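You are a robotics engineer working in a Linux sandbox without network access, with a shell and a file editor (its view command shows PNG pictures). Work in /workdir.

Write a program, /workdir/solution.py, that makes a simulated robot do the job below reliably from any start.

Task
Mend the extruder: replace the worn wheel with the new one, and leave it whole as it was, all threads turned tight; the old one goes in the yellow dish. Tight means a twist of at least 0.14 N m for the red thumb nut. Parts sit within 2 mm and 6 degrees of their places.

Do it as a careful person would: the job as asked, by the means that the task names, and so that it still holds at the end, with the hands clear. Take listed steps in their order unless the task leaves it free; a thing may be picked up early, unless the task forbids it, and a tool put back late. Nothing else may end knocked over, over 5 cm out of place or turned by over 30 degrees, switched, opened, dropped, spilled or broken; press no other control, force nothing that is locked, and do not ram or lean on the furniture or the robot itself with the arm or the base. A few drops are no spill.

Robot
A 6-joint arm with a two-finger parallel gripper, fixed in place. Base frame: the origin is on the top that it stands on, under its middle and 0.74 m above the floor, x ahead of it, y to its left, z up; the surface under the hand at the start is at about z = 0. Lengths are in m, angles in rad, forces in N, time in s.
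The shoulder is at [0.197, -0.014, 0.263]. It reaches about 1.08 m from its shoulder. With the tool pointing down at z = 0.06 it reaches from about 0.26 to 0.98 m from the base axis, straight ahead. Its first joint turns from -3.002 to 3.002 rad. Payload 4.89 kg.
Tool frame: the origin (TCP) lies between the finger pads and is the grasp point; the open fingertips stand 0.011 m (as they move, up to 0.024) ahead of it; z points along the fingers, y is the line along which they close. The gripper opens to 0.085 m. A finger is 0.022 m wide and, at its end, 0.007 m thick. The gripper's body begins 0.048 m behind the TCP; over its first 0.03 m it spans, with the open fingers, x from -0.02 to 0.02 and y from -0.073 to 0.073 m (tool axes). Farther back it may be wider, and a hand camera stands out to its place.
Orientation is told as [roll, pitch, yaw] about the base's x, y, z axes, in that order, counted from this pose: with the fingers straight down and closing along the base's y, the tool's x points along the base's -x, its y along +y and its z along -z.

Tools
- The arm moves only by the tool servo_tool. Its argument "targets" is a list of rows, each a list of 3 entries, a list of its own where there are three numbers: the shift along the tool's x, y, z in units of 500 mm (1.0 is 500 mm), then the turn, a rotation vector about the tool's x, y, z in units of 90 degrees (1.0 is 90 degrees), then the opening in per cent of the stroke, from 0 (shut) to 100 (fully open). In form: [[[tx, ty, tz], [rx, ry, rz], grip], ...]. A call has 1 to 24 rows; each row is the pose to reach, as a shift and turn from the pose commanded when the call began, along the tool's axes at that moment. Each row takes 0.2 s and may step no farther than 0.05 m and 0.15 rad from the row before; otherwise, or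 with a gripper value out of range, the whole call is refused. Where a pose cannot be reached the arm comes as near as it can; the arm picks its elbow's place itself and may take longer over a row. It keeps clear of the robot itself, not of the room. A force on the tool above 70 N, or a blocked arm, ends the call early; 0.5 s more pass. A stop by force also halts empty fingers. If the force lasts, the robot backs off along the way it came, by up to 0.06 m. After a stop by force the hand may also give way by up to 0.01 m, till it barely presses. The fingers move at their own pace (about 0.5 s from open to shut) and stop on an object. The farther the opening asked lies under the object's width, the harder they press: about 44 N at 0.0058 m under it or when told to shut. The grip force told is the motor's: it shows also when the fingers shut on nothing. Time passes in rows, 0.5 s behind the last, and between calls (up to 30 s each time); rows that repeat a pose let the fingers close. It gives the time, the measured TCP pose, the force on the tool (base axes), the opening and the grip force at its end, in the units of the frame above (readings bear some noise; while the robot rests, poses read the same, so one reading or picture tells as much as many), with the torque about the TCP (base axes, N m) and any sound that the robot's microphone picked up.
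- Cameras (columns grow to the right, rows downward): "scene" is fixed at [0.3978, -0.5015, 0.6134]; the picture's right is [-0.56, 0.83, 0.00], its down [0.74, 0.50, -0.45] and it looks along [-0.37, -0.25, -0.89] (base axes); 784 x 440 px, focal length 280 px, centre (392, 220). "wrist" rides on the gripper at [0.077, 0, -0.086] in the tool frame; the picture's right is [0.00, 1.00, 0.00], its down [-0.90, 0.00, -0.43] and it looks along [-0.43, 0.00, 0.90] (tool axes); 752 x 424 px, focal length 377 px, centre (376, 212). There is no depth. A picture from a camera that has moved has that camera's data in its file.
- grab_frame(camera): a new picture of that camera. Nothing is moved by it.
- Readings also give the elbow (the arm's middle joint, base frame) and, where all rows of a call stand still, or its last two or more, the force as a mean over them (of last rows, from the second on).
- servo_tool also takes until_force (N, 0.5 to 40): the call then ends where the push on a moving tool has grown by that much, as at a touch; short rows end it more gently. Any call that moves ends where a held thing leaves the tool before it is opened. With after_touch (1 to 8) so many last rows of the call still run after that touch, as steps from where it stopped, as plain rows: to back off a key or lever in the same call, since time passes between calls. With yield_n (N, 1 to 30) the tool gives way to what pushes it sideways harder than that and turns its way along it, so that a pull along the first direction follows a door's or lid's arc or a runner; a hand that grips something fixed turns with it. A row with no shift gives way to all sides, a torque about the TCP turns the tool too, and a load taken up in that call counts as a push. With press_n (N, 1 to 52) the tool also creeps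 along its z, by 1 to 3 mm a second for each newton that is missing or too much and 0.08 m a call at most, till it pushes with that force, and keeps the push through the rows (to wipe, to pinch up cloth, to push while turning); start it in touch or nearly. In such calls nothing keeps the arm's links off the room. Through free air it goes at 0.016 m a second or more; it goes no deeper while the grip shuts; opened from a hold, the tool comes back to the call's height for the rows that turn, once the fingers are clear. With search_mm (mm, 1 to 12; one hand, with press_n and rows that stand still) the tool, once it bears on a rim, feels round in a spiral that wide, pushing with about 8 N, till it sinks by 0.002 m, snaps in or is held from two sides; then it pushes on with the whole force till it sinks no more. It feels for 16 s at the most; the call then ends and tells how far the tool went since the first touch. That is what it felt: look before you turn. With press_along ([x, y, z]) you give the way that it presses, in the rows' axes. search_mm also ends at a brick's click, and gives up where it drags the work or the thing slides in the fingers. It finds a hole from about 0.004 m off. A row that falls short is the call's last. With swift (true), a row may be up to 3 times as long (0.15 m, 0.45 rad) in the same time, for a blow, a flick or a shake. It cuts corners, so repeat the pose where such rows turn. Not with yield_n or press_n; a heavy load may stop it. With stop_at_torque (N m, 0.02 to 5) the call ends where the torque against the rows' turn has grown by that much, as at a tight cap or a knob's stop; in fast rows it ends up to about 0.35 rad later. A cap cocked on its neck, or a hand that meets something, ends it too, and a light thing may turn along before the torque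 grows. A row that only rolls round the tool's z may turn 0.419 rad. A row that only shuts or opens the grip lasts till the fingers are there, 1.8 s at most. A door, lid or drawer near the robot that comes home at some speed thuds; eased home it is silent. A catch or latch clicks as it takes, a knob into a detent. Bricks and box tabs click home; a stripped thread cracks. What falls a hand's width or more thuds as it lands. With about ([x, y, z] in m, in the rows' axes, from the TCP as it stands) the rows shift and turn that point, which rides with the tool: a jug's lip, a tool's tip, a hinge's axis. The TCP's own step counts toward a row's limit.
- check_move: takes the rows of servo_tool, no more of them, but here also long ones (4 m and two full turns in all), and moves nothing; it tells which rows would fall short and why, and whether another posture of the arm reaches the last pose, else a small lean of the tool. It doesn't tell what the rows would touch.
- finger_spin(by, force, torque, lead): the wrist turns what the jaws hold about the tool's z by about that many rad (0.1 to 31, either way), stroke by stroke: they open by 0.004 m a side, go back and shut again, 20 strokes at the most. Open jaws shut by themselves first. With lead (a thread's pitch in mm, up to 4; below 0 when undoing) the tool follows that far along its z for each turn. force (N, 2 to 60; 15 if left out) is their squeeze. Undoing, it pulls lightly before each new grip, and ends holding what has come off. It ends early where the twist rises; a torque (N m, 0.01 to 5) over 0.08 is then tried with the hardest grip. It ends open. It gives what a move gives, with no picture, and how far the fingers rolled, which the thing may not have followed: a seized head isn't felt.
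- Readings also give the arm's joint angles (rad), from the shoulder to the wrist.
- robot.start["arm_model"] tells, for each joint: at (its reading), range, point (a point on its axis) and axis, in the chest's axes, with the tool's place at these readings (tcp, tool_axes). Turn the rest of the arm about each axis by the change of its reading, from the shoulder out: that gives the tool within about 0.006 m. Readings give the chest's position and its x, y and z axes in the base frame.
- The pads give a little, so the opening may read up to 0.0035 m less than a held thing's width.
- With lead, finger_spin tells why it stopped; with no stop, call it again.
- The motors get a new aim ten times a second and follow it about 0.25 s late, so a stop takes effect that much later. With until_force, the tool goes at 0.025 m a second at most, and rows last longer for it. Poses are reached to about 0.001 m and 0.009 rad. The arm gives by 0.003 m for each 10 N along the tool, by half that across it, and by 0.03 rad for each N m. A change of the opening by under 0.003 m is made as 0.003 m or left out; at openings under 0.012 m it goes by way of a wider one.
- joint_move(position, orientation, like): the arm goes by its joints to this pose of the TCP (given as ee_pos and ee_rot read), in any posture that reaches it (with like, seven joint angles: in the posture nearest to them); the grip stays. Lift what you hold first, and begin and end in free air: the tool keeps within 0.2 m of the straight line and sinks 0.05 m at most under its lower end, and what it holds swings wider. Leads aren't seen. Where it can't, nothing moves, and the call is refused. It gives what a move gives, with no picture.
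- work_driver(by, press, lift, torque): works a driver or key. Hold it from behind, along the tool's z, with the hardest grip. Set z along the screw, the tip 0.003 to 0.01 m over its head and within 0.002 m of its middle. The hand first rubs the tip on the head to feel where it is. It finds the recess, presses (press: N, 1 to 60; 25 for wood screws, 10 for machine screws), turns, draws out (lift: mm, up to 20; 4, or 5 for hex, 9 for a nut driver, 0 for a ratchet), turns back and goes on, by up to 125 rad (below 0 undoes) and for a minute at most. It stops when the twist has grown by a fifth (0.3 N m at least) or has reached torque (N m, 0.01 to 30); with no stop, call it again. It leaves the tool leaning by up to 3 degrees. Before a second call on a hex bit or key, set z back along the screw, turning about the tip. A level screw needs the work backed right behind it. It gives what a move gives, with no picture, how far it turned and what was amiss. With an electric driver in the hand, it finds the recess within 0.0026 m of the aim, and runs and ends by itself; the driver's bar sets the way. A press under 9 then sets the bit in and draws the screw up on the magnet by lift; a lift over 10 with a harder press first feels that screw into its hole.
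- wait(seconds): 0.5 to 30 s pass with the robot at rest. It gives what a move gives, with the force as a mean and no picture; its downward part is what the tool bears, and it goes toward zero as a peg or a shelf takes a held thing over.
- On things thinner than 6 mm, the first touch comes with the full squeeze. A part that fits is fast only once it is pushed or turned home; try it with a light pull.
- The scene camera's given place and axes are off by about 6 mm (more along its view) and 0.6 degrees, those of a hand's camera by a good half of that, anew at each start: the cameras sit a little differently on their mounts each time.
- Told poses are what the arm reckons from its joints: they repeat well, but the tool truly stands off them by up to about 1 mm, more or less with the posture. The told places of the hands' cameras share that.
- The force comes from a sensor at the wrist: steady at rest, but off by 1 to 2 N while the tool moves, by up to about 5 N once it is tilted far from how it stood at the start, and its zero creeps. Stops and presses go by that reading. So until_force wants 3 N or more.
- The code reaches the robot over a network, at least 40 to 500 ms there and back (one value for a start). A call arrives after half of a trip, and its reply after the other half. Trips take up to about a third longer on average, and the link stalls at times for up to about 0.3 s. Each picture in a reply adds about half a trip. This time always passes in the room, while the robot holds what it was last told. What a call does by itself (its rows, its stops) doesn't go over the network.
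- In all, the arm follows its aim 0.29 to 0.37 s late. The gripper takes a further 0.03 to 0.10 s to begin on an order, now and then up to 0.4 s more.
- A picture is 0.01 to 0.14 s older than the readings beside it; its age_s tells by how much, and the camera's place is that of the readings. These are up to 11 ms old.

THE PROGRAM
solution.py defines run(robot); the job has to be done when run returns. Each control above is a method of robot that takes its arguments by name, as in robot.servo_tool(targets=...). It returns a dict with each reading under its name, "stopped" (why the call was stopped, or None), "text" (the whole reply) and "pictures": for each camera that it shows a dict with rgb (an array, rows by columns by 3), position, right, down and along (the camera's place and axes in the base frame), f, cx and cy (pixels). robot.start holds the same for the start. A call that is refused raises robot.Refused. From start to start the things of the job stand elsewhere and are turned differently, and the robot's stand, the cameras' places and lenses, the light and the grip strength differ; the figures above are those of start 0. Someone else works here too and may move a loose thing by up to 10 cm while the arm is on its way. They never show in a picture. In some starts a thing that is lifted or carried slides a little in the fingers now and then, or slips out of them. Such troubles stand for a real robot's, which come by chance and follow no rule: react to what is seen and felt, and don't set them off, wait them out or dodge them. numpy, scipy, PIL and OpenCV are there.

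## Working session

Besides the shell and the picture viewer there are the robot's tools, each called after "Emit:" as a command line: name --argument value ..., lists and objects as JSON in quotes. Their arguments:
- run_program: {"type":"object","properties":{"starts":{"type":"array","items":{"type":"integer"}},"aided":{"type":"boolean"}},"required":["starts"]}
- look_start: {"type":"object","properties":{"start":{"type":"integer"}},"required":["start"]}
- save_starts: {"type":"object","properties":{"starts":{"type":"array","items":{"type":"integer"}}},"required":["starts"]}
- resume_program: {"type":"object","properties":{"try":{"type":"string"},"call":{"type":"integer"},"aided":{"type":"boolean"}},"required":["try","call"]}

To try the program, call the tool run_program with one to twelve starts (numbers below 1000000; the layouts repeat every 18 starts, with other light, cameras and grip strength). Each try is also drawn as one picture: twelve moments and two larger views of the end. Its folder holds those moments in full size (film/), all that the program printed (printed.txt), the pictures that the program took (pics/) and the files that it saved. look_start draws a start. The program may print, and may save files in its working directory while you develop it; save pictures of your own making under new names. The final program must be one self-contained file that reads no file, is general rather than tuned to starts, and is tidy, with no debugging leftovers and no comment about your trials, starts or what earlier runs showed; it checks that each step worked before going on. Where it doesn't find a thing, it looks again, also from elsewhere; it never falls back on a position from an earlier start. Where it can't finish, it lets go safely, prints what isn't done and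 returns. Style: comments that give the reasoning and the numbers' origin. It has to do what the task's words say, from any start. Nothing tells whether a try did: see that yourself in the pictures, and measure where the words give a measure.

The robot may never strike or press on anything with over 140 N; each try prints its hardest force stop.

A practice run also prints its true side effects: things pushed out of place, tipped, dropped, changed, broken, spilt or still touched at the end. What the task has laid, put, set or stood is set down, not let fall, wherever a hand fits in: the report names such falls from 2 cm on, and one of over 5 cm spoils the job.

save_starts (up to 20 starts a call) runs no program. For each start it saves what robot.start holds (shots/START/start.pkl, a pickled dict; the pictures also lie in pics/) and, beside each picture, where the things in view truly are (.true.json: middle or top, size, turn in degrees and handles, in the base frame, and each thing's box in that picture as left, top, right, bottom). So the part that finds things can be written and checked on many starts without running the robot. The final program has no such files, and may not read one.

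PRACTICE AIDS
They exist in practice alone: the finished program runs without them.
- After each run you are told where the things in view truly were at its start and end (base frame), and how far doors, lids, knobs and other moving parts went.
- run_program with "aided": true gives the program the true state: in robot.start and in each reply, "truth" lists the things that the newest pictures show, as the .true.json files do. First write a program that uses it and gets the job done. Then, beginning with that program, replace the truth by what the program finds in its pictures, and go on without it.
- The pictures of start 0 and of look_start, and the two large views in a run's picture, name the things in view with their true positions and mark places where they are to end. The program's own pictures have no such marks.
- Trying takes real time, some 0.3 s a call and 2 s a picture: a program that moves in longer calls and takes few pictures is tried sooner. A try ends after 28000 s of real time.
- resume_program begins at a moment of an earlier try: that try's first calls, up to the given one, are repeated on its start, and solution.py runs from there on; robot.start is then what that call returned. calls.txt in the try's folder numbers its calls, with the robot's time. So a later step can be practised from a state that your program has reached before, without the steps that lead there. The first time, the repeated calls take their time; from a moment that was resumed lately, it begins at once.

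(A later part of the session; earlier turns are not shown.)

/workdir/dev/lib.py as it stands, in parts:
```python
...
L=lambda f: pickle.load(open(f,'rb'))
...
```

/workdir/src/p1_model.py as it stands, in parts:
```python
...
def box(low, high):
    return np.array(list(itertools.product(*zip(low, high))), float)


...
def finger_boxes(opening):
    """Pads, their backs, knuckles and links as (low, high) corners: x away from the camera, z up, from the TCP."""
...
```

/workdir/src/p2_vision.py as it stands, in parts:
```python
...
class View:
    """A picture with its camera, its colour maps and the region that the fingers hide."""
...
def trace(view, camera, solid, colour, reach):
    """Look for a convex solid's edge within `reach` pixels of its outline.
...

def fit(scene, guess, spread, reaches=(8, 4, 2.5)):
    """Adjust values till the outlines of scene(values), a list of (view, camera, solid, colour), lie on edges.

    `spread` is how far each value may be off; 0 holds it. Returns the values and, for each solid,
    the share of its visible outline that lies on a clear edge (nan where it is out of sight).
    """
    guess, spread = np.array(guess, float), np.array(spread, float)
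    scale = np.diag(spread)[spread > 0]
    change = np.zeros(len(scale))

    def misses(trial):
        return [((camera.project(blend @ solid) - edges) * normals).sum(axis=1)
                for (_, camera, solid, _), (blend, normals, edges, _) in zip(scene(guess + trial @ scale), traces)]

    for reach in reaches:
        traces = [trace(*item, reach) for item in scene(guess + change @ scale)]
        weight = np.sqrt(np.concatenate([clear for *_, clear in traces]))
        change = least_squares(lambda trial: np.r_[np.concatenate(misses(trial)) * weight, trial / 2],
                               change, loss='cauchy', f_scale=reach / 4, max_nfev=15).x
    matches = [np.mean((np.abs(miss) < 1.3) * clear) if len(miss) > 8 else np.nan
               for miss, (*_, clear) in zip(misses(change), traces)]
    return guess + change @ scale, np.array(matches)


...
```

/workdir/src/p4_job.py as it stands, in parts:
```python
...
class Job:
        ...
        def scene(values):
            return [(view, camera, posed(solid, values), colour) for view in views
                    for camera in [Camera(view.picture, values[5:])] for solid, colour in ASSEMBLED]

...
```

```bash
cd /workdir && cat src/p3_arm.py
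```

```text
# ---------------------------------------------------------------- the arm

FINGERS_DOWN = np.diag([-1.0, 1.0, -1.0])       # the tool's axes at zero roll, pitch and yaw


class Arm:
    """Absolute moves on top of servo_tool, whose rows count from the pose last commanded."""

    def __init__(self, robot):
        self.robot, self.reply, self.grip = robot, robot.start, 100.0
        model = robot.start['arm_model']
        self.axis = np.array(robot.start['chest position']) + np.array(model['point'][0])
        # With the fingers down, the tool stands this far beside the plane in which the arm folds.
        self.offset = abs((np.array(model['point'][6]) - model['point'][0]) @ np.array(model['axis'][1]))
        self.resync()

    @property
    def position(self):
        return np.array(self.reply['ee_pos'])

    @property
    def attitude(self):
        """The hand's axes: x away from the camera, y along the jaws, z up the fingers."""
        return Rotation.from_euler('xyz', self.reply['ee_rot']).as_matrix()

    @property
    def yaw(self):
        jaws = self.attitude[:, 1]
        return float(np.arctan2(-jaws[0], jaws[1]))

    @property
    def opening(self):
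        return self.reply['gripper_width']

    def resync(self):
        self.aim, self.aim_attitude = self.position, self.attitude

    def bearing(self, place):
        return float(np.arctan2(place[1] - self.axis[1], place[0] - self.axis[0]))

    def distance(self, place):
        return float(np.hypot(place[0] - self.axis[0], place[1] - self.axis[1]))

    def swing(self, place):
        """The first joint's angle with the fingers down over this place."""
        return self.bearing(place) - np.arcsin(min(self.offset / self.distance(place), 1.0))

    def can_face(self, place, yaw):
        """Whether the last joint (3.05 rad either way) has that yaw in its range, with some to spare."""
        return abs(wrap(yaw - self.swing(place))) < 2.8

    def move(self, place, yaw=None, pitch=0.0, opening=None, step=0.04, rest=0, **guards):
        """Go straight to a pose, turning the way that keeps the wrist in range. Returns why it stopped, or ''."""
        if opening is not None:
            self.grip = float(np.clip(100 * opening / 0.085, 0, 100))
        place, yaw = np.array(place, float), self.yaw if yaw is None else yaw
        while True:
            ahead, jaws = self.aim_attitude[:, 0], self.aim_attitude[:, 1]
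            start = np.array([np.arctan2(-jaws[0], jaws[1]), -np.arcsin(ahead[2])])
            swings = self.swing(self.aim), self.swing(place)
            change = np.array([wrap(swings[1] - swings[0]) + wrap(yaw - swings[1]) - wrap(start[0] - swings[0]), pitch - start[1]])
            if np.linalg.norm(place - self.aim) < 0.1 and abs(wrap(change[0])) < 0.1:
                change[0] = wrap(change[0])
            shift, tool = place - self.aim, self.aim_attitude @ FINGERS_DOWN
            # Rows keep under the 0.05 m and 0.15 rad allowed, and a call's turn under half a circle.
            count = int(max(np.ceil(np.linalg.norm(shift) / step), np.ceil(np.linalg.norm(change) / 0.125), 1))
            shares = np.arange(1, min(count, 24 - rest) + 1) / count
            rows = [[list(share * shift @ tool / 0.5),
                     list(Rotation.from_matrix(tool.T @ turn(*start + share * change) @ FINGERS_DOWN).as_rotvec() / QUARTER),
                     self.grip] for share in shares]
            last = shares[-1] == 1
            self.reply = self.robot.servo_tool(targets=rows + [rows[-1]] * (rest * int(last)), **guards)
            stopped = self.reply['stopped'] or ''
            if stopped or 'press_n' in guards or 'stop_at_torque' in guards:
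                self.follow_stop(shift, change, guards)
                return stopped
            # The arm lands on a grid of about 1 mm and half a degree, so its readings correct the tally only in part.
            self.aim = self.aim + shares[-1] * shift
            self.aim += 0.3 * (self.position - self.aim)
            reached = turn(*start + shares[-1] * change)
            self.aim_attitude = reached @ Rotation.from_rotvec(0.3 * Rotation.from_matrix(reached.T @ self.attitude).as_rotvec()).as_matrix()
            if last:
                return ''

    def follow_stop(self, shift, change, guards):
        """After a touch the commanded pose stays on the move's line; after other stops only the readings tell it."""
        if 'until_force' in guards and np.abs(change).max() < 0.05 and np.linalg.norm(shift) > 0.001:
            self.aim = self.aim + shift * ((self.position - self.aim) @ shift) / (shift @ shift)
        else:
            self.resync()

    def rise(self, z):
        return self.move([self.aim[0], self.aim[1], z], step=0.02) if self.aim[2] < z - 0.002 else ''

    def sweep(self, place, yaw):
        """Go to a place around the base rather than across it, at the greater of the two heights."""
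        z = max(self.aim[2], place[2])
        self.rise(z)
        first, span = self.bearing(self.aim), self.bearing(place) - self.bearing(self.aim)
        legs, near = int(abs(span) / 0.6) + 1, self.distance(self.aim)
        for share in np.arange(1, legs) / legs:
            radius, angle = near + share * (self.distance(place) - near), first + share * span
            self.move([self.axis[0] + radius * np.cos(angle), self.axis[1] + radius * np.sin(angle), z], angle)
        if z > place[2] + 0.01:
            self.move([place[0], place[1], z], yaw)
        self.move(place, yaw, rest=1)

    def settle(self, place, yaw, pitch=0.0):
        """Come to rest on the grid point nearest to a place."""
        for _ in range(4):
            stopped = self.move(place, yaw, pitch, step=0.02, rest=1)
            if stopped or np.linalg.norm((self.position - place)[:2]) < 0.0006:
                break

    def lower(self, z, force, step=0.002):
        """Go straight down to z; returns whether something was touched on the way."""
        return bool(self.move([self.aim[0], self.aim[1], z], self.aim_yaw, self.aim_pitch, step=step, until_force=force))

    @property
    def aim_yaw(self):
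        return float(np.arctan2(-self.aim_attitude[0, 1], self.aim_attitude[1, 1]))

    @property
    def aim_pitch(self):
        return float(-np.arcsin(self.aim_attitude[2, 0]))

    def jaws(self, opening):
        self.grip = float(np.clip(100 * opening / 0.085, 0, 100))
        self.reply = self.robot.servo_tool(targets=[[[0, 0, 0], [0, 0, 0], self.grip]])

    def holds(self, part):
        """The pads give, so a held part may read up to 3.5 mm narrower than it is."""
        return self.grip == 0 and -0.0036 < self.opening - part.width < 0.003

    def spin(self, **how):
        self.reply = self.robot.finger_spin(**how)
        self.grip = 0.0 if self.reply['finger_force'] > 5 else 100 * self.opening / 0.085
        self.resync()
        return self.reply['stopped'] or ''
```

```bash
cd /workdir && cat src/p4_job.py
```

```text
# ---------------------------------------------------------------- the job

@dataclass
class Hold:
    """A part in the fingers: where its middle is in the hand's axes, and where it was taken from."""
    part: Part
    offset: np.ndarray
    lean: float
    origin: np.ndarray
    yaw: float


class Job:
    def __init__(self, robot):
        self.robot, self.arm = robot, Arm(robot)
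        self.mount = np.zeros(6)        # the hand camera's error
        self.extruder = None            # its pose, refreshed before every part goes on
        self.facing = 1                 # the end of the extruder that has the filament guides
        self.bench = None
        self.last_seen = {}             # where each loose part was last seen or left

    # -------- looking

    def look(self):
        picture = self.robot.grab_frame(camera='wrist')['pictures']['wrist']
        fingers = [box(*corners) @ self.arm.attitude.T + self.arm.position for corners in finger_boxes(self.arm.opening)]
        return View(picture, self.mount, fingers)

    def look_from(self, place, height, yaw, opening=0.085):
        self.travel([place[0], place[1], self.level(height)], yaw, opening, rest=2)
        return self.look()

    def level(self, height):
        return self.extruder[2] + height

    def at(self, x, y=0.0, z=0.0):
        return posed([x, y, z], self.extruder)

    def seat(self, part, height, x=0.0):
        """The pose of a part that stands at that height on the extruder."""
        return np.r_[self.at(x, 0, height + part.height / 2), self.extruder[3], 0.0]

    def yaws(self, place, *turns):
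        return [yaw for yaw in self.extruder[3] + np.array(turns) if self.arm.can_face(place, yaw)]

    def side_yaw(self):
        return self.yaws(self.extruder, QUARTER, -QUARTER)[0]

    def travel(self, place, yaw, opening=None, rest=0):
        """Up, across above the extruder's height, and down."""
        z = max(self.level(CARRY), place[2])
        if np.linalg.norm(self.arm.aim[:2] - place[:2]) > 0.003 or abs(wrap(self.arm.yaw - yaw)) > 0.05:
            self.arm.rise(self.level(CARRY))
            self.arm.move([place[0], place[1], z], yaw, opening=opening, rest=rest if z == place[2] else 0)
            if z == place[2]:
                return
        self.arm.move(place, yaw, opening=opening, rest=rest)

    # -------- finding the extruder and calibrating the camera on it

    def places_to_search(self):
        """The dish lies by the extruder and shows best from afar; then red pairs, then all the reach ahead."""
        def reachable(place):
            return 0.2 < self.arm.distance(place) < 0.95 and abs(self.arm.bearing(place)) < 2.4

        views = [View(self.robot.grab_frame(camera='scene')['pictures']['scene'], np.zeros(6)), self.look()]
        views += [View(picture, np.zeros(6)) for picture in self.robot.start['pictures'].values()]
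        places = [place for sizes in ((0.08, 0.102), (0.06, 0.12)) for view in views for place in view.blobs('yellow', 0.025, *sizes)]
        places += [pose[:3] for view in views for pose in nut_pairs(view)] + [self.arm.position]
        here = self.arm.bearing(self.arm.position)
        places += [self.arm.axis + 0.55 * turn(angle)[:, 0] for angle in sorted(np.arange(-2, 2.1, 0.8), key=lambda a: abs(a - here))]
        tried = []
        for place in filter(reachable, places):
            if all(np.linalg.norm((place - other)[:2]) > 0.12 for other in tried):
                tried.append(place)
                yield self.arm.axis + np.clip(self.arm.distance(place), 0.42, 0.75) * turn(self.arm.bearing(place))[:, 0]

    def fit_mount(self, views, reaches, height_spread=0.0):
        """Fit the extruder's pose and the camera's mount together; views from opposite sides tell them apart."""
        def scene(values):
            return [(view, camera, posed(solid, values), colour) for view in views
                    for camera in [Camera(view.picture, values[5:])] for solid, colour in ASSEMBLED]

        values, matches = fit(scene, np.r_[self.extruder, self.mount],
                              [0.005, 0.005, height_spread, 0.05, 0] + [0.003, 0.003, 0.005] + [0.006] * 3, reaches)
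        matches = matches.reshape(len(views), -1)
        return values[:5], values[5:], min(mean_match(matches[:, k]) for k in range(matches.shape[1]))

    def find_extruder(self):
        """The leaflet shows the extruder life-size, but only the real one fits from two opposite sides."""
        self.arm.rise(SEARCH)
        for place in self.places_to_search():
            found = []
            for side in (0, QUARTER, -QUARTER):
                self.arm.sweep([place[0], place[1], SEARCH], self.arm.bearing(place) + side)
                view = self.look()
                found += [fit_solids([view], ASSEMBLED, pose, [0.005, 0.005, 0, 0.1, 0], (4, 2.5)) for pose in nut_pairs(view)]
            tried = []
            for pose, match in sorted(found, key=lambda item: -item[1]):
                if match < 0.35 or not 0.28 < self.arm.distance(pose) < 0.9 or any(np.linalg.norm(pose[:2] - p) < 0.03 for p in tried):
                    continue
                tried.append(pose[:2])
                self.extruder, views = pose, []
                for yaw in self.yaws(pose, -QUARTER, 0, QUARTER):
                    self.arm.sweep(self.at(0, 0, WIDE), yaw)
                    views.append(self.look())
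                pose, mount, match = self.fit_mount(views, (14, 7, 4, 2.5))
                if match > 0.5:
                    self.extruder, self.mount = pose, mount
                    return views
        raise Unfinished('the extruder was not found')

    def calibrate(self, wide_views):
        """A touch on the cover gives the true height; close views then fix the camera to a few tenths of a mm."""
        expected = self.level(NUT_SEAT) + fingertip(0)
        self.travel(self.at(0, 0, CARRY), self.side_yaw(), opening=0.0)
        self.arm.lower(expected + 0.012, 4, step=0.004)
        if not self.arm.lower(expected - 0.015, 4, step=0.001):
            raise Unfinished('the cover is not where it was seen')
        self.extruder[2] += self.arm.position[2] - expected
        views = [self.look_from(self.extruder, CARRY + 0.005, yaw) for yaw in self.yaws(self.extruder, QUARTER, 0, -QUARTER)]
        self.extruder, self.mount, match = self.fit_mount(views + wide_views, (12, 6, 3, 2.5))
        if match < 0.5:
            raise Unfinished('the extruder does not look as it should')
        views = [View(view.picture, self.mount) for view in views + wide_views]
        cap = box((-0.003,) * 3, (0.003,) * 3)
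        self.facing = max((-1, 1), key=lambda end: sum(view.share('blue', posed(cap + FITTING * [end, side, 1], self.extruder))
                                                       for view in views for side in (-1, 1)))
        self.bench = Bench(self.extruder.copy(), self.facing)
        for part in (NEW_WHEEL, DISH):
            pose = self.spot(part, views[-len(wide_views):], self.bench.past_edge < 0.02)
            if pose is not None:
                self.last_seen[part] = pose

    def inspect(self, covered, x=0.0):
        """Look at the extruder from its end and its side, and find its pose anew: it has some play in its nest."""
        views = [self.look_from(self.at(x), CARRY + 0.005, yaw) for yaw in
                 sorted((self.extruder[3], self.side_yaw()), key=lambda yaw: abs(wrap(yaw - self.arm.yaw)))]
        solids = [(COVER.solid + (COVER_SEAT + COVER.height / 2) * UP, 'dark')] if covered else []
        pose, match = fit_solids(views, solids + [(DECK, 'orange')], self.extruder, [0.002, 0.002, 0, 0.02, 0])
        if match > 0.35:
            self.extruder = pose
        return views

    def rests_at(self, part, pose, views, leeway=0.0):
        """The part's pose if it is at the given one, or at most `leeway` higher; else None."""
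        best, best_match = None, 0.5
        for lift in np.arange(0, leeway + 0.001, 0.004):
            found, match = fit_solids(views, [(part.solid, part.colour)], pose + np.r_[0, 0, lift, 0, 0],
                                      [0.001, 0.001, 0.002, 0.02 * (not part.round), 0.02 * (not part.round)], (5, 3, 2.5))
            if (match > best_match and np.linalg.norm((found - pose)[:2]) < 0.0015 and -0.0015 < found[2] - pose[2] < leeway + 0.0012
                    and abs(found[4]) < 0.03 and self.coloured_as(part, found, views)):
                best, best_match = found, match
        return best

    # -------- finding loose parts

    @staticmethod
    def coloured_as(part, pose, views):
        if part.colour == 'dark':
            return np.mean([view.share('vivid', posed(part.solid, pose)) for view in views]) < 0.5
        return max(view.share(part.colour, posed(part.solid, pose)) for view in views) > 0.3

    def spot(self, part, views, region, near=None):
        """The best-fitting pose of a part in that region of the bench, or None."""
        found = []
        for guess in self.bench.likely_poses(part, views, 0.0, region):
            pose, match = fit_solids(views, [(part.solid, part.colour)], guess, [0.003, 0.003, 0.004, 0.1 * (not part.round), 0])
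            if match > (0.45 if part is DISH else 0.6) and self.coloured_as(part, pose, views) and abs(pose[2] - guess[2]) < 0.012:
                found.append((match - (0 if near is None else 3 * np.linalg.norm((pose - near)[:2])), pose))
        return max(found, key=lambda item: item[0])[1] if found else None

    def find(self, part, key):
        """Look for a loose part where it was last seen, then over the whole jig from several sides."""
        def close_look(place):
            yaws = sorted(self.yaws(place, 0, QUARTER, -QUARTER), key=lambda yaw: (abs(wrap(yaw - self.extruder[3] - self.inward(place))) > 2, abs(wrap(yaw - self.arm.yaw))))
            views = [self.look_from(place, CLOSE, yaw) for yaw in yaws[:2]]
            return self.spot(part, views, self.bench.past_edge < 0.1, place), views

        if key in self.last_seen:
            pose, views = close_look(self.last_seen[key])
            if pose is not None:
                return pose, views
        for x in (0.0, 0.15, -0.08):
            wide = [self.look_from(self.at(x), WIDE, yaw) for yaw in self.yaws(self.at(x), -QUARTER, QUARTER)]
            pose = self.spot(part, wide, self.bench.past_edge < 0.2)
            if pose is not None:
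                pose, views = close_look(pose)
                if pose is not None:
                    return pose, views
        raise Setback(f'the {part.name} was not found')

    def inward(self, place):
        """The turn from the extruder's yaw that has the camera over the plate's middle line, looking outward."""
        return QUARTER * np.sign((np.asarray(place[:3]) - self.extruder[:3]) @ turn(self.extruder[3])[:, 1] + 1e-6)

    def free_spot(self, part, ahead=0.0):
        """A pose for the part on bare plate, near by and with room for the hand; and the hand's yaw there."""
        bench = self.bench
        heights = bench.heights([self.look_from(self.extruder, WIDE, self.side_yaw())])
        grid = bench.past_edge[::5, ::5] < -0.015
        places = bench.points(part.height - part.bite + fingertip(part.width))[::5, ::5][grid]
        yaws = self.extruder[3] + np.array([0, QUARTER, -QUARTER])
        size = np.array([part.length, part.width, 0]) / 2
        low = -fingertip(part.width) - part.height + part.bite
        for_part = bench.room(np.where(bench.past_edge > -0.004, 1, heights), [(low * UP - size, size)], places, yaws)
        for_hand = bench.room(heights, finger_boxes(part.width + 0.016) + BODY_BOXES, places, yaws)
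        # The shoulder passes close by the leaflet as the arm swings right, so spots right of the extruder cost extra.
        swing = np.array([self.arm.swing(place) for place in places])
        cost = (np.linalg.norm((places - self.extruder[:3])[:, :2], axis=1) + 1.5 * np.maximum(self.arm.swing(self.extruder) - swing, 0)
                + 4 * np.maximum(0.028 - for_part, 0) + 6 * np.maximum(0.016 - for_hand, 0) + [[0], [0.02], [0.03]])
        cost[(for_part < 0.006) | (for_hand < 0.005) | (np.abs(wrap(yaws[:, None] - swing)) > 2.8)] = np.inf
        k, i = np.unravel_index(cost.argmin(), cost.shape)
        if np.isinf(cost[k, i]):
            raise Setback(f'there is no room for the {part.name}')
        return np.r_[places[i, :2], self.level(part.height / 2), yaws[k], 0.0]

    # -------- holding

    @staticmethod
    def grip_offset(part, ahead=0.0):
        """Where a part's middle is to be in the hand's axes."""
        return np.array([ahead, 0.0, part.bite - part.height / 2 - fingertip(part.width)])

    def grip_yaw(self, part, pose, views, ahead):
        """The yaw that leaves the hand most room around a loose part, with no needless turning."""
        yaws = self.extruder[3] + np.arange(-10, 11) * np.pi / 12 if part.round else pose[3] + np.array([0, np.pi])
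        yaws = [yaw for yaw in yaws if self.arm.can_face(pose, yaw)]
        own = np.zeros(self.bench.X.shape, bool)
        for view in views:
            mask = cv2.dilate(view.mask([posed(part.solid, pose)]), np.ones((11, 11), np.uint8))
            own |= self.bench.flatten(view, mask, 0.0)[0] > 0
        offset = self.grip_offset(part, ahead)
        boxes = [(low - offset, high - offset) for low, high in finger_boxes(part.width + 0.012) + BODY_BOXES]
        gaps = self.bench.room(self.bench.heights(views, own), boxes, pose[None, :3], yaws)[:, 0]
        return yaws[int(np.argmax(np.minimum(gaps, 0.016) - 0.002 * np.abs(wrap(np.array(yaws) - self.extruder[3]))))]

    def grasp(self, part, pose, yaw, ahead=0.0):
        """Come down around a part and shut the fingers on it."""
        tcp = pose[:3] - turn(yaw) @ self.grip_offset(part, ahead)
        above = tcp + (part.bite + 0.015) * UP
        self.travel(above, yaw, opening=part.width + 0.012)
        self.arm.settle(above, yaw)
        if self.arm.lower(tcp[2], 5, step=0.003) and self.arm.position[2] > tcp[2] + 0.003:
            raise Setback(f'something is in the way of the fingers at the {part.name}')
        self.arm.jaws(0.0)
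        if not self.arm.holds(part):
            raise Setback(f'the fingers missed the {part.name}')
        offset = (pose[:3] - self.arm.position) @ self.arm.attitude
        return Hold(part, offset * [1, 0, 1], 0.0, self.arm.position, yaw)

    def in_hand(self, hold):
        """The held part's offset and lean as a picture shows them, taking its depth in the fingers as unchanged."""
        part, view = hold.part, self.look()
        solids = [(part.solid, part.colour)]
        if part.round:
            solids.append((cylinder(BORE_RADIUS, part.height / 2, part.height / 2), 'dark'))
        values, matches = fit(lambda p: [(view, view.camera, posed(solid, p) @ self.arm.attitude.T + self.arm.position, colour)
                                         for solid, colour in solids],
                              np.r_[hold.offset, 0, hold.lean], [0.002, 0.0003, 0, 0, 0.05], (10, 5, 2.5))
        return values[:3], values[4], mean_match(matches)

    def pick_up(self, part, key, ahead=0.0):
        """Find a loose part and take it, and note just how it sits in the fingers."""
        pose, views = self.find(part, key)
        self.last_seen[key] = pose
        hold = self.grasp(part, pose, self.grip_yaw(part, pose, views, ahead), ahead)
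        offset, lean, match = self.in_hand(hold)
        if match > 0.4:
            hold.offset, hold.lean = offset, lean
        return hold

    def check_hold(self, hold):
        if not self.arm.holds(hold.part):
            raise Setback(f'the {hold.part.name} slipped out of the fingers')

    def carry(self, hold, pose, clearance):
        """Lift the held part over the extruder's height and bring it above a pose."""
        tcp = pose[:3] - turn(pose[3]) @ hold.offset + clearance * UP
        self.arm.move([*self.arm.aim[:2], max(self.level(CARRY), self.arm.aim[2])], self.arm.aim_yaw, step=0.012)
        self.check_hold(hold)
        self.arm.move([*tcp[:2], self.arm.aim[2]], pose[3], step=0.025)
        self.check_hold(hold)
        self.arm.move(tcp, pose[3], step=0.02)
        self.check_hold(hold)
        return tcp - clearance * UP

    def release(self, part):
        self.arm.jaws(part.width + 0.012)
        self.arm.rise(self.level(CARRY))

    def put_down(self, hold, pose):
        """Set the held part down by touch, and let go only once it stands."""
        tcp = self.carry(hold, pose, 0.022)
        self.arm.lower(tcp[2] - 0.014, 4)
        self.check_hold(hold)
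        self.release(hold.part)

    def put_back(self, hold, why):
        """Return a badly held part to where it was taken, to be gripped afresh."""
        self.put_down(hold, np.r_[hold.origin + turn(hold.yaw) @ hold.offset, hold.yaw, 0.0])
        raise Setback(why)

    def thread_on(self, hold, pose, depth, force):
        """Lower the held part to a pose that lies `depth` down the pins it goes over. Returns how far it fell short."""
        tcp = self.carry(hold, pose, depth + 0.007)
        offset, lean, match = self.in_hand(hold)
        if abs(offset[0] - hold.offset[0]) > 0.001 or abs(lean - hold.lean) > (0.1 if hold.part.round else 0.03):
            self.put_back(hold, f'the {hold.part.name} slid in the fingers')
        self.arm.settle(tcp + (depth + 0.004) * UP, pose[3])
        self.arm.lower(tcp[2] - 0.002, force, step=0.001)
        self.check_hold(hold)
        if self.arm.position[2] - tcp[2] > depth - 0.003:
            self.arm.move(self.arm.aim, self.arm.aim_yaw, rest=2, press_n=force, search_mm=3)
            self.check_hold(hold)
            self.arm.lower(tcp[2] - 0.002, force, step=0.001)
            self.check_hold(hold)
        if self.arm.position[2] - tcp[2] > depth - 0.003:
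            self.put_back(hold, f'the {hold.part.name} did not go over its pin')
        return self.arm.position[2] - tcp[2]

    # -------- the steps

    def until_done(self, step, *args):
        for attempt in range(TRIES):
            try:
                return step(*args, attempt > 0)
            except Setback as setback:
                print(f'Trying again: {setback}.')
                self.arm.jaws(max(self.arm.opening + 0.010, 0.03) if self.arm.grip == 0 else self.arm.opening)
                self.arm.rise(self.level(CARRY))
        raise Unfinished(f'{TRIES} tries failed')

    def spin_nut(self, end, ending, **how):
        """Turn the nut between the fingers till finger_spin tells that ending. The thread is 6.5 turns long."""
        for _ in range(5):
            stopped = self.arm.spin(force=40, **how)
            if ending in stopped:
                return
            if 'nothing' in stopped:
                break
            stud = np.r_[self.at(end * STUD_X)[:2], self.arm.aim[2]]
            if np.linalg.norm(stud - self.arm.position) > 0.0015:
                self.arm.move(stud)
        raise Setback('the thumb nut does not follow the fingers')

    def nut_on_stud(self, end, views):
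        return self.rests_at(NUT, self.seat(NUT, NUT_SEAT, end * STUD_X), views, THREAD_START - NUT_SEAT + 0.002)

    def take_off_nut(self, end, again):
        pose = self.nut_on_stud(end, self.inspect(True, end * STUD_X / 2)) if again else self.seat(NUT, NUT_SEAT, end * STUD_X)
        if pose is None:
            self.last_seen[NUT, end] = self.find(NUT, (NUT, end))[0]
            return
        spot = self.last_seen[NUT, end] = self.free_spot(NUT)
        self.grasp(NUT, pose, self.extruder[3])
        self.spin_nut(end, 'come off', by=-31, lead=-THREAD_PITCH)
        self.put_down(Hold(NUT, self.grip_offset(NUT), 0.0, self.arm.position, self.arm.yaw), spot)

    def take_off_cover(self, again):
        spot = self.last_seen[COVER] = self.free_spot(COVER)
        pose = self.rests_at(COVER, self.seat(COVER, COVER_SEAT), self.inspect(True), STUD_TOP - COVER_SEAT)
        if pose is None:
            self.last_seen[COVER] = self.find(COVER, COVER)[0]
            return
        self.put_down(self.grasp(COVER, pose, self.extruder[3]), spot)

    def scrap_worn_wheel(self, again):
        dish = self.last_seen[DISH] = self.find(DISH, DISH)[0]
        pose = self.rests_at(WORN_WHEEL, self.seat(WORN_WHEEL, WHEEL_SEAT), self.inspect(False), 0.004)
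        if pose is None:
            hold = self.pick_up(WORN_WHEEL, WORN_WHEEL)
        else:
            hold = self.grasp(WORN_WHEEL, self.seat(WORN_WHEEL, WHEEL_SEAT), self.extruder[3], self.facing * WHEEL_AHEAD)
        target = self.last_seen[WORN_WHEEL] = np.r_[dish[:2], self.level(DISH_FLOOR + WORN_WHEEL.height / 2), self.extruder[3], 0.0]
        self.put_down(hold, target)

    def fit_new_wheel(self, again):
        views = self.inspect(False)
        if again and self.rests_at(NEW_WHEEL, self.seat(NEW_WHEEL, WHEEL_SEAT), views) is not None:
            return
        hold = self.pick_up(NEW_WHEEL, NEW_WHEEL, self.facing * WHEEL_AHEAD)
        self.thread_on(hold, self.seat(NEW_WHEEL, WHEEL_SEAT), SHAFT_TOP - WHEEL_SEAT, 12)
        self.release(NEW_WHEEL)
        if self.rests_at(NEW_WHEEL, self.seat(NEW_WHEEL, WHEEL_SEAT), self.inspect(False)) is None:
            raise Setback('the new wheel is not down on its seat')

    def fit_cover(self, again):
        if again and self.rests_at(COVER, self.seat(COVER, COVER_SEAT), self.inspect(False)) is not None:
            return
        self.thread_on(self.pick_up(COVER, COVER), self.seat(COVER, COVER_SEAT), STUD_TOP - COVER_SEAT, 12)
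        self.release(COVER)
        if self.rests_at(COVER, self.seat(COVER, COVER_SEAT), self.inspect(True)) is None:
            raise Setback('the cover is not down on its posts')

    def fit_nut(self, end, again):
        pose = self.nut_on_stud(end, self.inspect(True)) if again else None
        if pose is None:
            self.thread_on(self.pick_up(NUT, (NUT, end)), self.seat(NUT, THREAD_START, end * STUD_X), STUD_TOP - THREAD_START, 6)
        else:
            self.grasp(NUT, pose, self.extruder[3])
        self.spin_nut(end, 'torque asked', by=31, lead=THREAD_PITCH, torque=TIGHTEN_TO)
        self.release(NUT)
        if self.rests_at(NUT, self.seat(NUT, NUT_SEAT, end * STUD_X), self.inspect(True)) is None:
            raise Setback('the thumb nut is not down on the cover')

    def steps(self):
        return [('take off the first nut', self.take_off_nut, 1), ('take off the second nut', self.take_off_nut, -1),
                ('take off the cover', self.take_off_cover), ('put the worn wheel in the dish', self.scrap_worn_wheel),
                ('fit the new wheel', self.fit_new_wheel), ('fit the cover', self.fit_cover),
                ('screw on the first nut', self.fit_nut, -1), ('screw on the second nut', self.fit_nut, 1)]

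    def stand_clear(self):
        """Open, rise, and swing left, which takes the shoulder away from the leaflet."""
        if self.arm.grip == 0:
            self.arm.jaws(self.arm.opening + 0.012)
        self.arm.rise(SEARCH)
        angle = self.arm.bearing(self.arm.aim) + 0.4
        place = self.arm.axis + max(self.arm.distance(self.arm.aim), 0.5) * turn(angle)[:, 0]
        self.arm.sweep([place[0], place[1], SEARCH], angle)


def run(robot):
    job = Job(robot)
    to_do = job.steps()
    try:
        job.calibrate(job.find_extruder())
        while to_do:
            job.until_done(*to_do[0][1:])
            to_do.pop(0)
        print('Done: the new wheel is in, the cover is on, both nuts are tight and the worn wheel is in the dish.')
    except (Unfinished, robot.Refused) as reason:
        print(f'Stopped: {reason}. Not done: {", ".join(step[0] for step in to_do)}.')
    job.stand_clear()
```

```bash
cd /workdir && cat dev/tail.py dev/lg.sh dev/lib.py dev/ov.py dev/mont.py; ls runs | tail -30
```

```text
# ======== development logging
import pickle as _pk, traceback as _tb, functools as _ft
_LOG = open('log.txt', 'w'); _N = [0]; _DEPTH = [0]; _STATE = {}
def _f(x):
    if isinstance(x, np.ndarray): return '[' + ' '.join('%.4f' % v for v in x.ravel()[:11]) + ']'
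    if isinstance(x, (float, np.floating)): return '%.4f' % x
    if isinstance(x, (tuple, list)): return '(' + ', '.join(_f(v) for v in x[:6]) + ')'
    if isinstance(x, Part): return x.name
    if isinstance(x, View): return 'V%d' % getattr(x, 'n', -1)
    if isinstance(x, Hold): return 'Hold%s lean %.3f' % (_f(x.offset), x.lean)
    if callable(x): return getattr(x, '__name__', '?')
    return str(x)
def _log(*a): _LOG.write(' ' * _DEPTH[0] + ' '.join(map(_f, a)) + '\n'); _LOG.flush()
class _Robot:
    def __init__(s, r): s.r, s.start, s.Refused = r, r.start, r.Refused
    def __getattr__(s, name):
        def call(**kw):
            _N[0] += 1
            r = getattr(s.r, name)(**kw)
            if name == 'grab_frame':
                T = r.get('truth')
                _log('#%d look' % _N[0], '' if not T else '; '.join('%s %s y%s t%s' % (t['name'][-7:], t.get('centre'), t['yaw'], t.get('tilt')) for t in T if t['name'] in ('red thumb nut', 'extruder cover', 'worn wheel', 'new wheel', 'yellow dish')))
            else:
                extra = [l for l in r['text'].split('\n') if not l.startswith(('t:', 'ee_', 'wrist_f', 'mean f', 'torque:', 'gripper_w', 'finger_f', 'joint', 'elbow', 'chest', 'stopped', 'strokes'))]
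                _log('#%d' % _N[0], name[:5], {k: v for k, v in kw.items() if k != 'targets'} or '', 't', r['t'], r['ee_pos'], r['ee_rot'], 'F', r['wrist_force'], 'T', r['torque'], 'w', r['gripper_width'], ' | '.join(extra)[:260])
            return r
        return call
def _wrap(cls, name):
    fn = getattr(cls, name)
    @_ft.wraps(fn)
    def w(self, *a, **k):
        _log('>', name, *[x for x in a if not (isinstance(x, np.ndarray) and x.ndim > 1)]); _DEPTH[0] += 1
        try: r = fn(self, *a, **k)
        except Exception as e: _DEPTH[0] -= 1; _log('<!', name, repr(e)); raise
        _DEPTH[0] -= 1
        if r is not None or name in ('rests_at', 'spot'): _log('<', name, r)
        if name in ('inspect', 'calibrate'): _log('  extruder', self.extruder, 'facing', self.facing)
        return r
    setattr(cls, name, w)
for _n in 'find_extruder fit_mount calibrate inspect rests_at spot find free_spot grip_yaw grasp in_hand pick_up put_down put_back thread_on take_off_nut take_off_cover scrap_worn_wheel fit_new_wheel fit_cover fit_nut stand_clear stand_up check_tight on_extruder'.split():
    if hasattr(Job, _n): _wrap(Job, _n)
_fs = fit_solids
def fit_solids(views, solids, pose, *a, **k):
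    r = _fs(views, solids, pose, *a, **k); _log('  fit', solids[-1][1], r[0], 'm', r[1], 'from', np.asarray(pose)[:3]); return r
_look = Job.look
def _look2(self):
    v = _look(self); v.n = _N[0]
    _STATE[_N[0]] = dict(cam={k: x for k, x in v.picture.items() if k != 'rgb'}, reply={k: self.arm.reply[k] for k in ('ee_pos', 'ee_rot', 'gripper_width')}, mount=self.mount, extruder=None if self.extruder is None else self.extruder.copy(), facing=self.facing, last_seen={_f(k): x for k, x in self.last_seen.items()})
    _pk.dump(_STATE, open('state.pk', 'wb'))
    return v
Job.look = _look2
_run = run
def run(robot):
    try: _run(_Robot(robot))
    except Exception: _log(_tb.format_exc()); print(_tb.format_exc()[-700:])
#!/bin/bash
# lg.sh RUN FROM TO [WIDTH] [t]: the log without plain moves and rejected fits; t keeps the truth
if [ "$5" = t ]; then K='s/zzzz//'; else K='/ look /d'; fi
sed -n "$2,$3p" /workdir/runs/$1/log.txt | grep -v "servo  t .* w [0-9.]* *$" | grep -v "fit .* m 0\.[0-3]" | sed "$K" | sed 's/stopped in row \([0-9]*\): the force on the tool changed by as much as was asked; the commanded pose now lies on the row.s line, as far along as the tool got/TOUCH/; s/STOP: //; s/ 0\.0000\]/]/g; s/\(\.[0-9][0-9]*[1-9]\|\.[0-9]\)0*\([,) ]\)/\1\2/g' | cut -c1-${4:-230}
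import sys,pickle,glob,time,json
src=''.join(open(f).read() for f in sorted(glob.glob('/workdir/src/p*.py')))
exec(compile(src,'sol','exec'))
sys.path.insert(0,'/workdir/dev')
from ov import *
np.set_printoptions(suppress=True,linewidth=200)
L=lambda f: pickle.load(open(f,'rb'))
def oldview(f,mount,w=None):
    d=L(f); w=d.get('width',.085) if w is None else w; R=Rotation.from_euler('xyz',d['ee_rot']).as_matrix()
    v=View(d,mount,[box(*b)@R.T+d['ee_pos'] for b in finger_boxes(w)]); v.d=d; return v
import numpy as np, cv2
from PIL import Image
def overlay(view, items, trace, crop=None, k=4, reach=2.5, gamma=0.6):
    rgb=(np.asarray(view.picture['rgb'])/255.)**gamma
    im=cv2.resize((rgb*255).astype(np.uint8),None,fx=k,fy=k,interpolation=cv2.INTER_CUBIC); allp=[]
    for cam,solid,kind in items:
        p=cam.project(solid); allp.append(p)
        cv2.polylines(im,[cv2.convexHull(np.round((p+.5)*k-.5).astype(np.int32))],True,(0,255,0),1)
        if kind:
            b,n,e,s=trace(view,cam,solid,kind,reach)
            for q,w in zip(e,s): cv2.circle(im,tuple(np.round((q+.5)*k-.5).astype(int)),2,(255,255,0) if w>.5 else (0,120,255),-1)
    if crop is None:
        p=np.vstack(allp); crop=np.r_[p.min(0)-15,p.max(0)+15].clip(0).astype(int)
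    return im[crop[1]*k:crop[3]*k,crop[0]*k:crop[2]*k]
def sheet(ims,cols,out):
    w=max(i.shape[1] for i in ims);h=max(i.shape[0] for i in ims)
    W=Image.new('RGB',(w*cols,h*((len(ims)+cols-1)//cols)))
    for j,im in enumerate(ims): W.paste(Image.fromarray(im),((j%cols)*w,(j//cols)*h))
    W.save(out)
import sys,pickle
from PIL import Image, ImageDraw
out=sys.argv[1]; cols=int(sys.argv[2]); sc=float(sys.argv[3]); fs=sys.argv[4:]
crop=None
if fs[0].startswith('crop='): crop=tuple(int(x) for x in fs[0][5:].split(',')); fs=fs[1:]
ims=[]
for f in fs:
    im=Image.fromarray(pickle.load(open(f,'rb'))['rgb']) if f.endswith('pkl') else Image.open(f).convert('RGB')
    if crop: im=im.crop(crop)
    im=im.resize((int(im.width*sc),int(im.height*sc)),Image.LANCZOS); ImageDraw.Draw(im).text((3,3),f[-38:],fill=(255,0,255)); ims.append(im)
w=max(i.width for i in ims);h=max(i.height for i in ims)
W=Image.new('RGB',(w*cols,h*((len(ims)+cols-1)//cols)))
for j,im in enumerate(ims): W.paste(im,((j%cols)*w,(j//cols)*h))
W.save(out)
002_start0
003_start0
004_start0
005_start0
006_start0
007_start10
009_start0
010_start0
011_start0
012_start0
013_start0
014_start10
014_start17
014_start2
014_start3
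014_start4
014_start5
014_start6
014_start8
015_start2
015_start6
cal0.pk
```

View /workdir/start0/pics/000_scene.png

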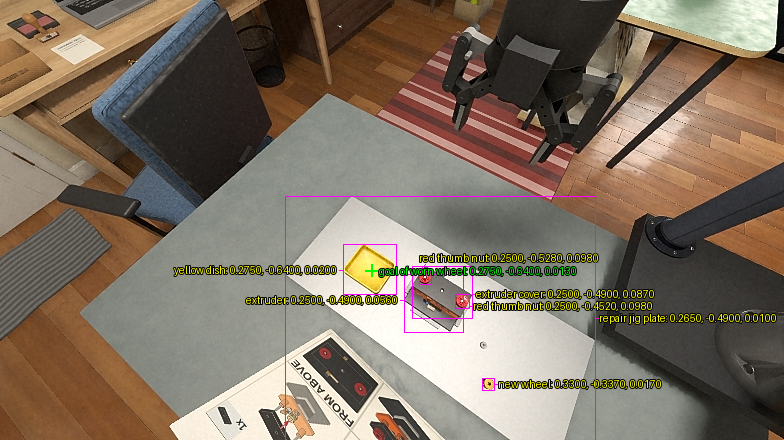

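```bash
cd /workdir && ls runs/015_start2 runs/015_start2/film; grep -n "^> \|^<!" runs/015_start2/log.txt; dev/lg.sh 015_start2 1 75 200
```

```text
runs/015_start2:
calls.txt
film
film.png
log.txt
pics
printed.txt
solution.py
state.pk

runs/015_start2/film:
00_0s.png
01_16s.png
02_44s.png
03_67s.png
04_256s.png
05_429s.png
06_527s.png
07_652s.png
08_762s.png
09_916s.png
10_1198s.png
11_1350s.png
1:> find_extruder
28:> calibrate (V14, V16, V18)
54:> take_off_nut 1 False
81:> take_off_nut -1 False
106:> take_off_cover False
143:> scrap_worn_wheel False
182:> fit_new_wheel False
271:> fit_cover False
324:> fit_nut -1 False
368:<! fit_nut Setback('the thumb nut slid in the fingers')
370:> fit_nut -1 True
426:<! fit_nut Setback('the thumb nut slid in the fingers')
428:> fit_nut -1 True
483:<! fit_nut Setback('the thumb nut slid in the fingers')
485:> fit_nut -1 True
554:<! fit_nut Setback('the thumb nut is not down on the cover')
556:> fit_nut -1 True
590:<! fit_nut Setback('the thumb nut is not down on the cover')
592:> fit_nut -1 True
628:> fit_nut 1 False
683:<! fit_nut Setback('the thumb nut is not down on the cover')
685:> fit_nut 1 True
719:> stand_clear
> find_extruder
   fit dark [0.4711 0.3214 0.009 0.7939] m 0.418 from [0.4729 0.3197 0.0090]
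   fit dark [0.5238 0.0977 0.009 0.7910] m 0.6201 from [0.5221 0.0988 0.0090]
   fit dark [0.5249 0.1013 0.009 0.7872] m 0.8217 from [0.5246 0.0994 0.0090]
 > fit_mount (V14, V16, V18) (14, 7, 4, 2.5)
 < fit_mount ([0.5239 0.0991 0.009 0.7853], [-0.0014 -0.0023 -0.0017 0.0108 -0.0013 -0.0001], 0.7405)
< find_extruder (V14, V16, V18)
> calibrate (V14, V16, V18)
 #20 servo {'until_force': 4} t 34.3 (0.5237, 0.0993, 0.1289) (0.003, 0.0, 2.356) F (0.3, 0.1, 0.5) T (-0.02, 0.05, 0.0) w 0.0 
 #21 servo {'until_force': 4} t 38.0 (0.5241, 0.0993, 0.116) (-0.004, -0.005, 2.356) F (-0.3, -0.1, 0.5) T (0.01, -0.04, 0.0) w 0.0 
 > fit_mount (V23, V25, V27, V14, V16, V18) (12, 6, 3, 2.5)
 < fit_mount ([0.5238 0.0991 0.0088 0.7304], [0.0033 0.0 -0.001 0.0032 0.0238 -0.0492], 0.7748)
 > spot new wheel (V-1, V-1, V-1)
    fit brass [0.6262 0.2592 0.0246 0.7304] m 0.4055 from [0.6323 0.2688 0.0168]
    fit brass [0.6113 0.1731 0.0186 0.7304] m 0.4256 from [0.6099 0.1709 0.0168]
 < spot None
 > spot dish (V-1, V-1, V-1)
    fit yellow [0.6213 0.2207 0.0102 0.7297] m 0.6818 from [0.6225 0.2198 0.0188]
 < spot [0.6213 0.2207 0.0102 0.7297]
  extruder [0.5238 0.0991 0.0088 0.7304] facing 1
> take_off_nut 1 False
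 > free_spot thumb nut
 < free_spot [0.6681 0.1479 0.0153 -0.8404]
 > grasp thumb nut [0.5521 0.1245 0.0983 0.7304] 0.7304
  #35 servo {'until_force': 5} t 67.1 (0.552, 0.1244, 0.1188) (-0.007, -0.002, 0.728) F (0.2, 0.3, 0.5) T (-0.06, 0.02, 0.0) w 0.0343 
 < grasp Hold[-0.0001 -0.0 -0.0205] lean 0.000
 #37 finge {'force': 40, 'by': -31, 'lead': -0.8} t 134.3 (0.5503, 0.1252, 0.1199) (-0.014, 0.014, 2.657) F (-0.5, 0.4, -0.1) T (-0.06, -0.07, -0.01) w 0.0328 fingers rolled: -14.486
 #39 finge {'force': 40, 'by': -31, 'lead': -0.8} t 210.5 (0.55, 0.1257, 0.1227) (-0.014, 0.002, 2.662) F (-0.8, 0.7, 0.2) T (-0.1, -0.1, -0.04) w 0.0328 fingers rolled: -15.708
 #41 finge {'force': 40, 'by': -31, 'lead': -0.8} t 256.2 (0.5507, 0.1254, 0.1285) (-0.009, 0.003, 2.662) F (-0.6, 0.4, 0.2) T (-0.07, -0.08, -0.04) w 0.0218 fingers rolled: -9.425
 > put_down Hold[0.0 0.0 -0.0205] lean 0.0 [0.6681 0.1479 0.0153 -0.8404]
```

```bash
cd /workdir && dev/lg.sh 015_start2 485 590 200; grep -n "look" runs/015_start2/log.txt | sed -n '40,42p' | cut -c1-500
```

```text
> fit_nut -1 True
 > inspect True
    fit orange [0.5231 0.0986 0.0088 0.7093] m 0.5732 from [0.5229 0.0988 0.0088]
 < inspect (V239, V241)
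   extruder [0.5231 0.0986 0.0088 0.7093] facing 1
 > rests_at thumb nut [0.4942 0.0739 0.0983 0.7093] (V239, V241) 0.0070
 < rests_at None
 > pick_up thumb nut (thumb nut, -1)
  > find thumb nut (thumb nut, -1)
   > spot thumb nut (V243, V245) [0.5396 0.2495 0.0149 0.7304]
      fit red [0.5396 0.2508 0.0139 0.7304] m 0.8108 from [0.5392 0.2499 0.0153]
      fit red [0.6666 0.1394 0.0116 0.7304] m 1.0 from [0.6648 0.1395 0.0153]
      fit red [0.6683 0.1387 0.0095 0.7304] m 1.0 from [0.6773 0.1346 0.0153]
      fit red [0.6666 0.1393 0.0116 0.7304] m 1.0 from [0.6524 0.1445 0.0153]
   < spot [0.5396 0.2508 0.0139 0.7304]
  < find ([0.5396 0.2508 0.0139 0.7304], (V243, V245))
  > grip_yaw thumb nut [0.5396 0.2508 0.0139 0.7304] (V243, V245) 0.0000
  < grip_yaw 2.2801
  > grasp thumb nut [0.5396 0.2508 0.0139 0.7304] 2.2801 0.0000
   #248 servo {'until_force': 5} t 832.0 (0.5401, 0.2503, 0.035) (0.0, 0.002, 2.283) F (-0.6, 0.3, -0.4) T (-0.06, -0.12, 0.0) w 0.0335 
  < grasp Hold[0.0007 0.0 -0.0211] lean 0.000
  > in_hand Hold[0.0007 0.0 -0.0211] lean 0.000
  < in_hand ([0.0022 -0.0003 -0.0211], -0.0172, 0.9362)
 < pick_up Hold[0.0022 -0.0003 -0.0211] lean -0.017
 > thread_on Hold[0.0022 -0.0003 -0.0211] lean -0.017 [0.4942 0.0739 0.1033 0.7093] 0.006 6
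  > in_hand Hold[0.0022 -0.0003 -0.0211] lean -0.017
  < in_hand ([0.0022 -0.0003 -0.0211], -0.0295, 0.9792)
  #256 servo {'until_force': 6} t 845.2 (0.4925, 0.0731, 0.1288) (0.001, 0.0, 0.71) F (-0.2, 0.7, -0.4) T (-0.13, -0.08, -0.01) w 0.0215 
  #257 servo {'press_n': 6, 'search_mm': 3} t 850.0 (0.4951, 0.0717, 0.1222) (0.0, 0.0, 0.71) F (0.5, 0.4, -0.3) T (-0.1, -0.08, -0.03) w 0.0215 the tool went since the first touch: [0.0025, -0.0014, 
  #258 servo {'until_force': 6} t 851.1 (0.4952, 0.0717, 0.1222) (0.0, 0.0, 0.71) F (-0.2, 1.1, -0.8) T (-0.18, -0.1, -0.03) w 0.0215 
 < thread_on -0.0022
 #259 finge {'force': 40, 'by': 31, 'lead': 0.8, 'torque': 0.25} t 915.8 (0.4958, 0.0723, 0.1196) (0.008, -0.002, -2.796) F (-0.6, 0.4, -0.7) T (-0.08, -0.13, -0.02) w 0.0324 fingers rolled: 19.199
 #261 finge {'force': 40, 'by': 31, 'lead': 0.8, 'torque': 0.25} t 979.7 (0.4953, 0.072, 0.1163) (-0.003, -0.009, -2.794) F (-0.2, 0.3, -1.0) T (-0.06, -0.05, -0.01) w 0.0312 fingers rolled: 15.708
 #263 finge {'force': 40, 'by': 31, 'lead': 0.8, 'torque': 0.25} t 1014.1 (0.4956, 0.0721, 0.1163) (0.0, 0.0, 0.087) F (-0.8, 0.2, -1.1) T (-0.06, -0.13, -0.01) w 0.0312 fingers rolled: 3.176
 > inspect True
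    fit orange [0.5236 0.098 0.0088 0.7334] m 0.5526 from [0.5231 0.0986 0.0088]
 < inspect (V267, V269)
   extruder [0.5236 0.098 0.0088 0.7334] facing 1
 > rests_at thumb nut [0.4942 0.0739 0.0983 0.7093] (V267, V269)
    fit red [0.4955 0.0731 0.0982 0.7093] m 0.927 from [0.4942 0.0739 0.0983]
 < rests_at None
<! fit_nut Setback('the thumb nut is not down on the cover')
> fit_nut -1 True
 > inspect True
    fit orange [0.5237 0.098 0.0088 0.7334] m 0.5681 from [0.5236 0.098 0.0088]
 < inspect (V272, V274)
   extruder [0.5237 0.098 0.0088 0.7334] facing 1
 > rests_at thumb nut [0.4955 0.0726 0.0983 0.7334] (V272, V274) 0.0070
    fit red [0.4956 0.0731 0.0982 0.7334] m 0.888 from [0.4955 0.0726 0.0983]
    fit red [0.4956 0.0731 0.0982 0.7334] m 0.8965 from [0.4955 0.0726 0.1023]
 < rests_at [0.4956 0.0731 0.0982 0.7334]
 > grasp thumb nut [0.4956 0.0731 0.0982 0.7334] 0.7334
  #278 servo {'until_force': 5} t 1037.7 (0.4961, 0.0735, 0.1185) (-0.002, 0.0, 0.737) F (-0.6, 0.6, -0.4) T (-0.11, -0.1, 0.0) w 0.0339 
 < grasp Hold[-0.0005 0.0 -0.0206] lean 0.000
 #280 finge {'force': 40, 'by': 31, 'lead': 0.8, 'torque': 0.25} t 1050.7 (0.4966, 0.0733, 0.1185) (0.005, -0.003, 0.703) F (-0.7, 0.8, -1.1) T (-0.12, -0.11, -0.03) w 0.0316 fingers rolled: 0.017
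 > inspect True
    fit orange [0.5236 0.0988 0.0088 0.7166] m 0.572 from [0.5237 0.098 0.0088]
 < inspect (V284, V286)
   extruder [0.5236 0.0988 0.0088 0.7166] facing 1
 > rests_at thumb nut [0.4955 0.0726 0.0983 0.7334] (V284, V286)
    fit red [0.4951 0.0744 0.0983 0.7334] m 0.8958 from [0.4955 0.0726 0.0983]
 < rests_at None
<! fit_nut Setback('the thumb nut is not down on the cover')
330:   #171 look w wheel [0.522, 0.099, 0.073] y-5.0 t0; r cover [0.522, 0.099, 0.088] y44.0 t0; umb nut [0.538, 0.247, 0.016] y139.0 t0; umb nut [0.669, 0.147, 0.016] y-43.0 t0; n wheel [0.612, 0.224, 0.021] y46.0 t0; ow dish [0.612, 0.223, 0.02] y45.0 t0
348:   #177 look w wheel [0.522, 0.099, 0.073] y-5.0 t0; r cover [0.522, 0.099, 0.088] y44.0 t0; umb nut [0.539, 0.248, 0.016] y138.0 t1; umb nut [0.669, 0.147, 0.016] y-43.0 t0; n wheel [0.612, 0.224, 0.021] y46.0 t0; ow dish [0.612, 0.223, 0.02] y45.0 t0
356:   #181 look w wheel [0.522, 0.099, 0.073] y-5.0 t0; r cover [0.522, 0.099, 0.088] y44.0 t0; umb nut [0.494, 0.074, 0.118] y33.0 t1; umb nut [0.669, 0.147, 0.016] y-43.0 t0; n wheel [0.612, 0.224, 0.021] y46.0 t0; ow dish [0.612, 0.223, 0.02] y45.0 t0
```

```bash
cd /workdir && python3 - <<'EOF'
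import re
p='src/p2_vision.py'; s=open(p).read()
old=s[s.index("    for reach in reaches:\n        traces = [trace(*item"):s.index("    matches = [np.mean((np.abs(miss) < 1.3)")]
new='''    def residuals(trial):
        # Cauchy's loss, on the edges alone: one that is far off belongs to something else.
        miss = np.concatenate(misses(trial)) / (reach / 4)
        return np.r_[np.sign(miss) * np.sqrt(np.log1p(miss ** 2) * weight) * reach / 4, trial * stiffness]

    for reach in reaches:
        traces = [trace(*item, reach) for item in scene(guess + change @ scale)]
        weight = np.concatenate([clear for *_, clear in traces])
        change = least_squares(residuals, change, max_nfev=15).x
'''
s=s.replace(old,new).replace("def fit(scene, guess, spread, reaches=(8, 4, 2.5)):","def fit(scene, guess, spread, reaches=(8, 4, 2.5), stiffness=0.5):")
open(p,'w').write(s)
EOF
cat >> dev/lib.py <<'EOF'
def runview(run,n,mount=None):
    st=L(f'/workdir/runs/{run}/state.pk')[n]
    pic=dict(st['cam']); pic['rgb']=np.array(Image.open(f'/workdir/runs/{run}/pics/{n:03d}_wrist.png').convert('RGB'))
    r=st['reply']; R=Rotation.from_euler('xyz',r['ee_rot']).as_matrix()
    v=View(pic,st['mount'] if mount is None else mount,[box(*b)@R.T+r['ee_pos'] for b in finger_boxes(r['gripper_width'])]); v.st=st; v.n=n; v.R=R; v.p=np.array(r['ee_pos']); return v
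EOF
ls runs/015_start2/pics | head -12; cat > /tmp/t.py <<'EOF'
exec(open('/workdir/dev/lib.py').read())
for run in ('015_start2','015_start6'):
    st=L(f'runs/{run}/state.pk'); ks=sorted(st); print(ks[:12])
EOF
python3 /tmp/t.py; grep -n "fit_mount" runs/015_start6/log.txt
```

```text
000_scene.json
000_scene.png
000_wrist.json
000_wrist.png
002_scene.json
002_scene.png
003_wrist.json
003_wrist.png
006_wrist.json
006_wrist.png
009_wrist.json
009_wrist.png
[3, 6, 8, 11, 14, 16, 18, 23, 25, 27, 30, 51]
[3, 5, 7, 10, 13, 15, 17, 22, 24, 26, 29, 45]
26: > fit_mount (V13, V15, V17) (14, 7, 4, 2.5000)
27: < fit_mount ([0.2502 -0.4903 0.0090 -1.5730 0.0000], [0.0022 -0.0052 -0.0011 0.0193 0.0046 0.0027], 0.6458)
39: > fit_mount (V22, V24, V26, V13, V15, V17) (12, 6, 3, 2.5000)
40: < fit_mount ([0.2504 -0.4901 0.0086 -1.5735 0.0000], [0.0026 0.0006 -0.0015 0.0008 0.0055 0.0023], 0.6762)
```

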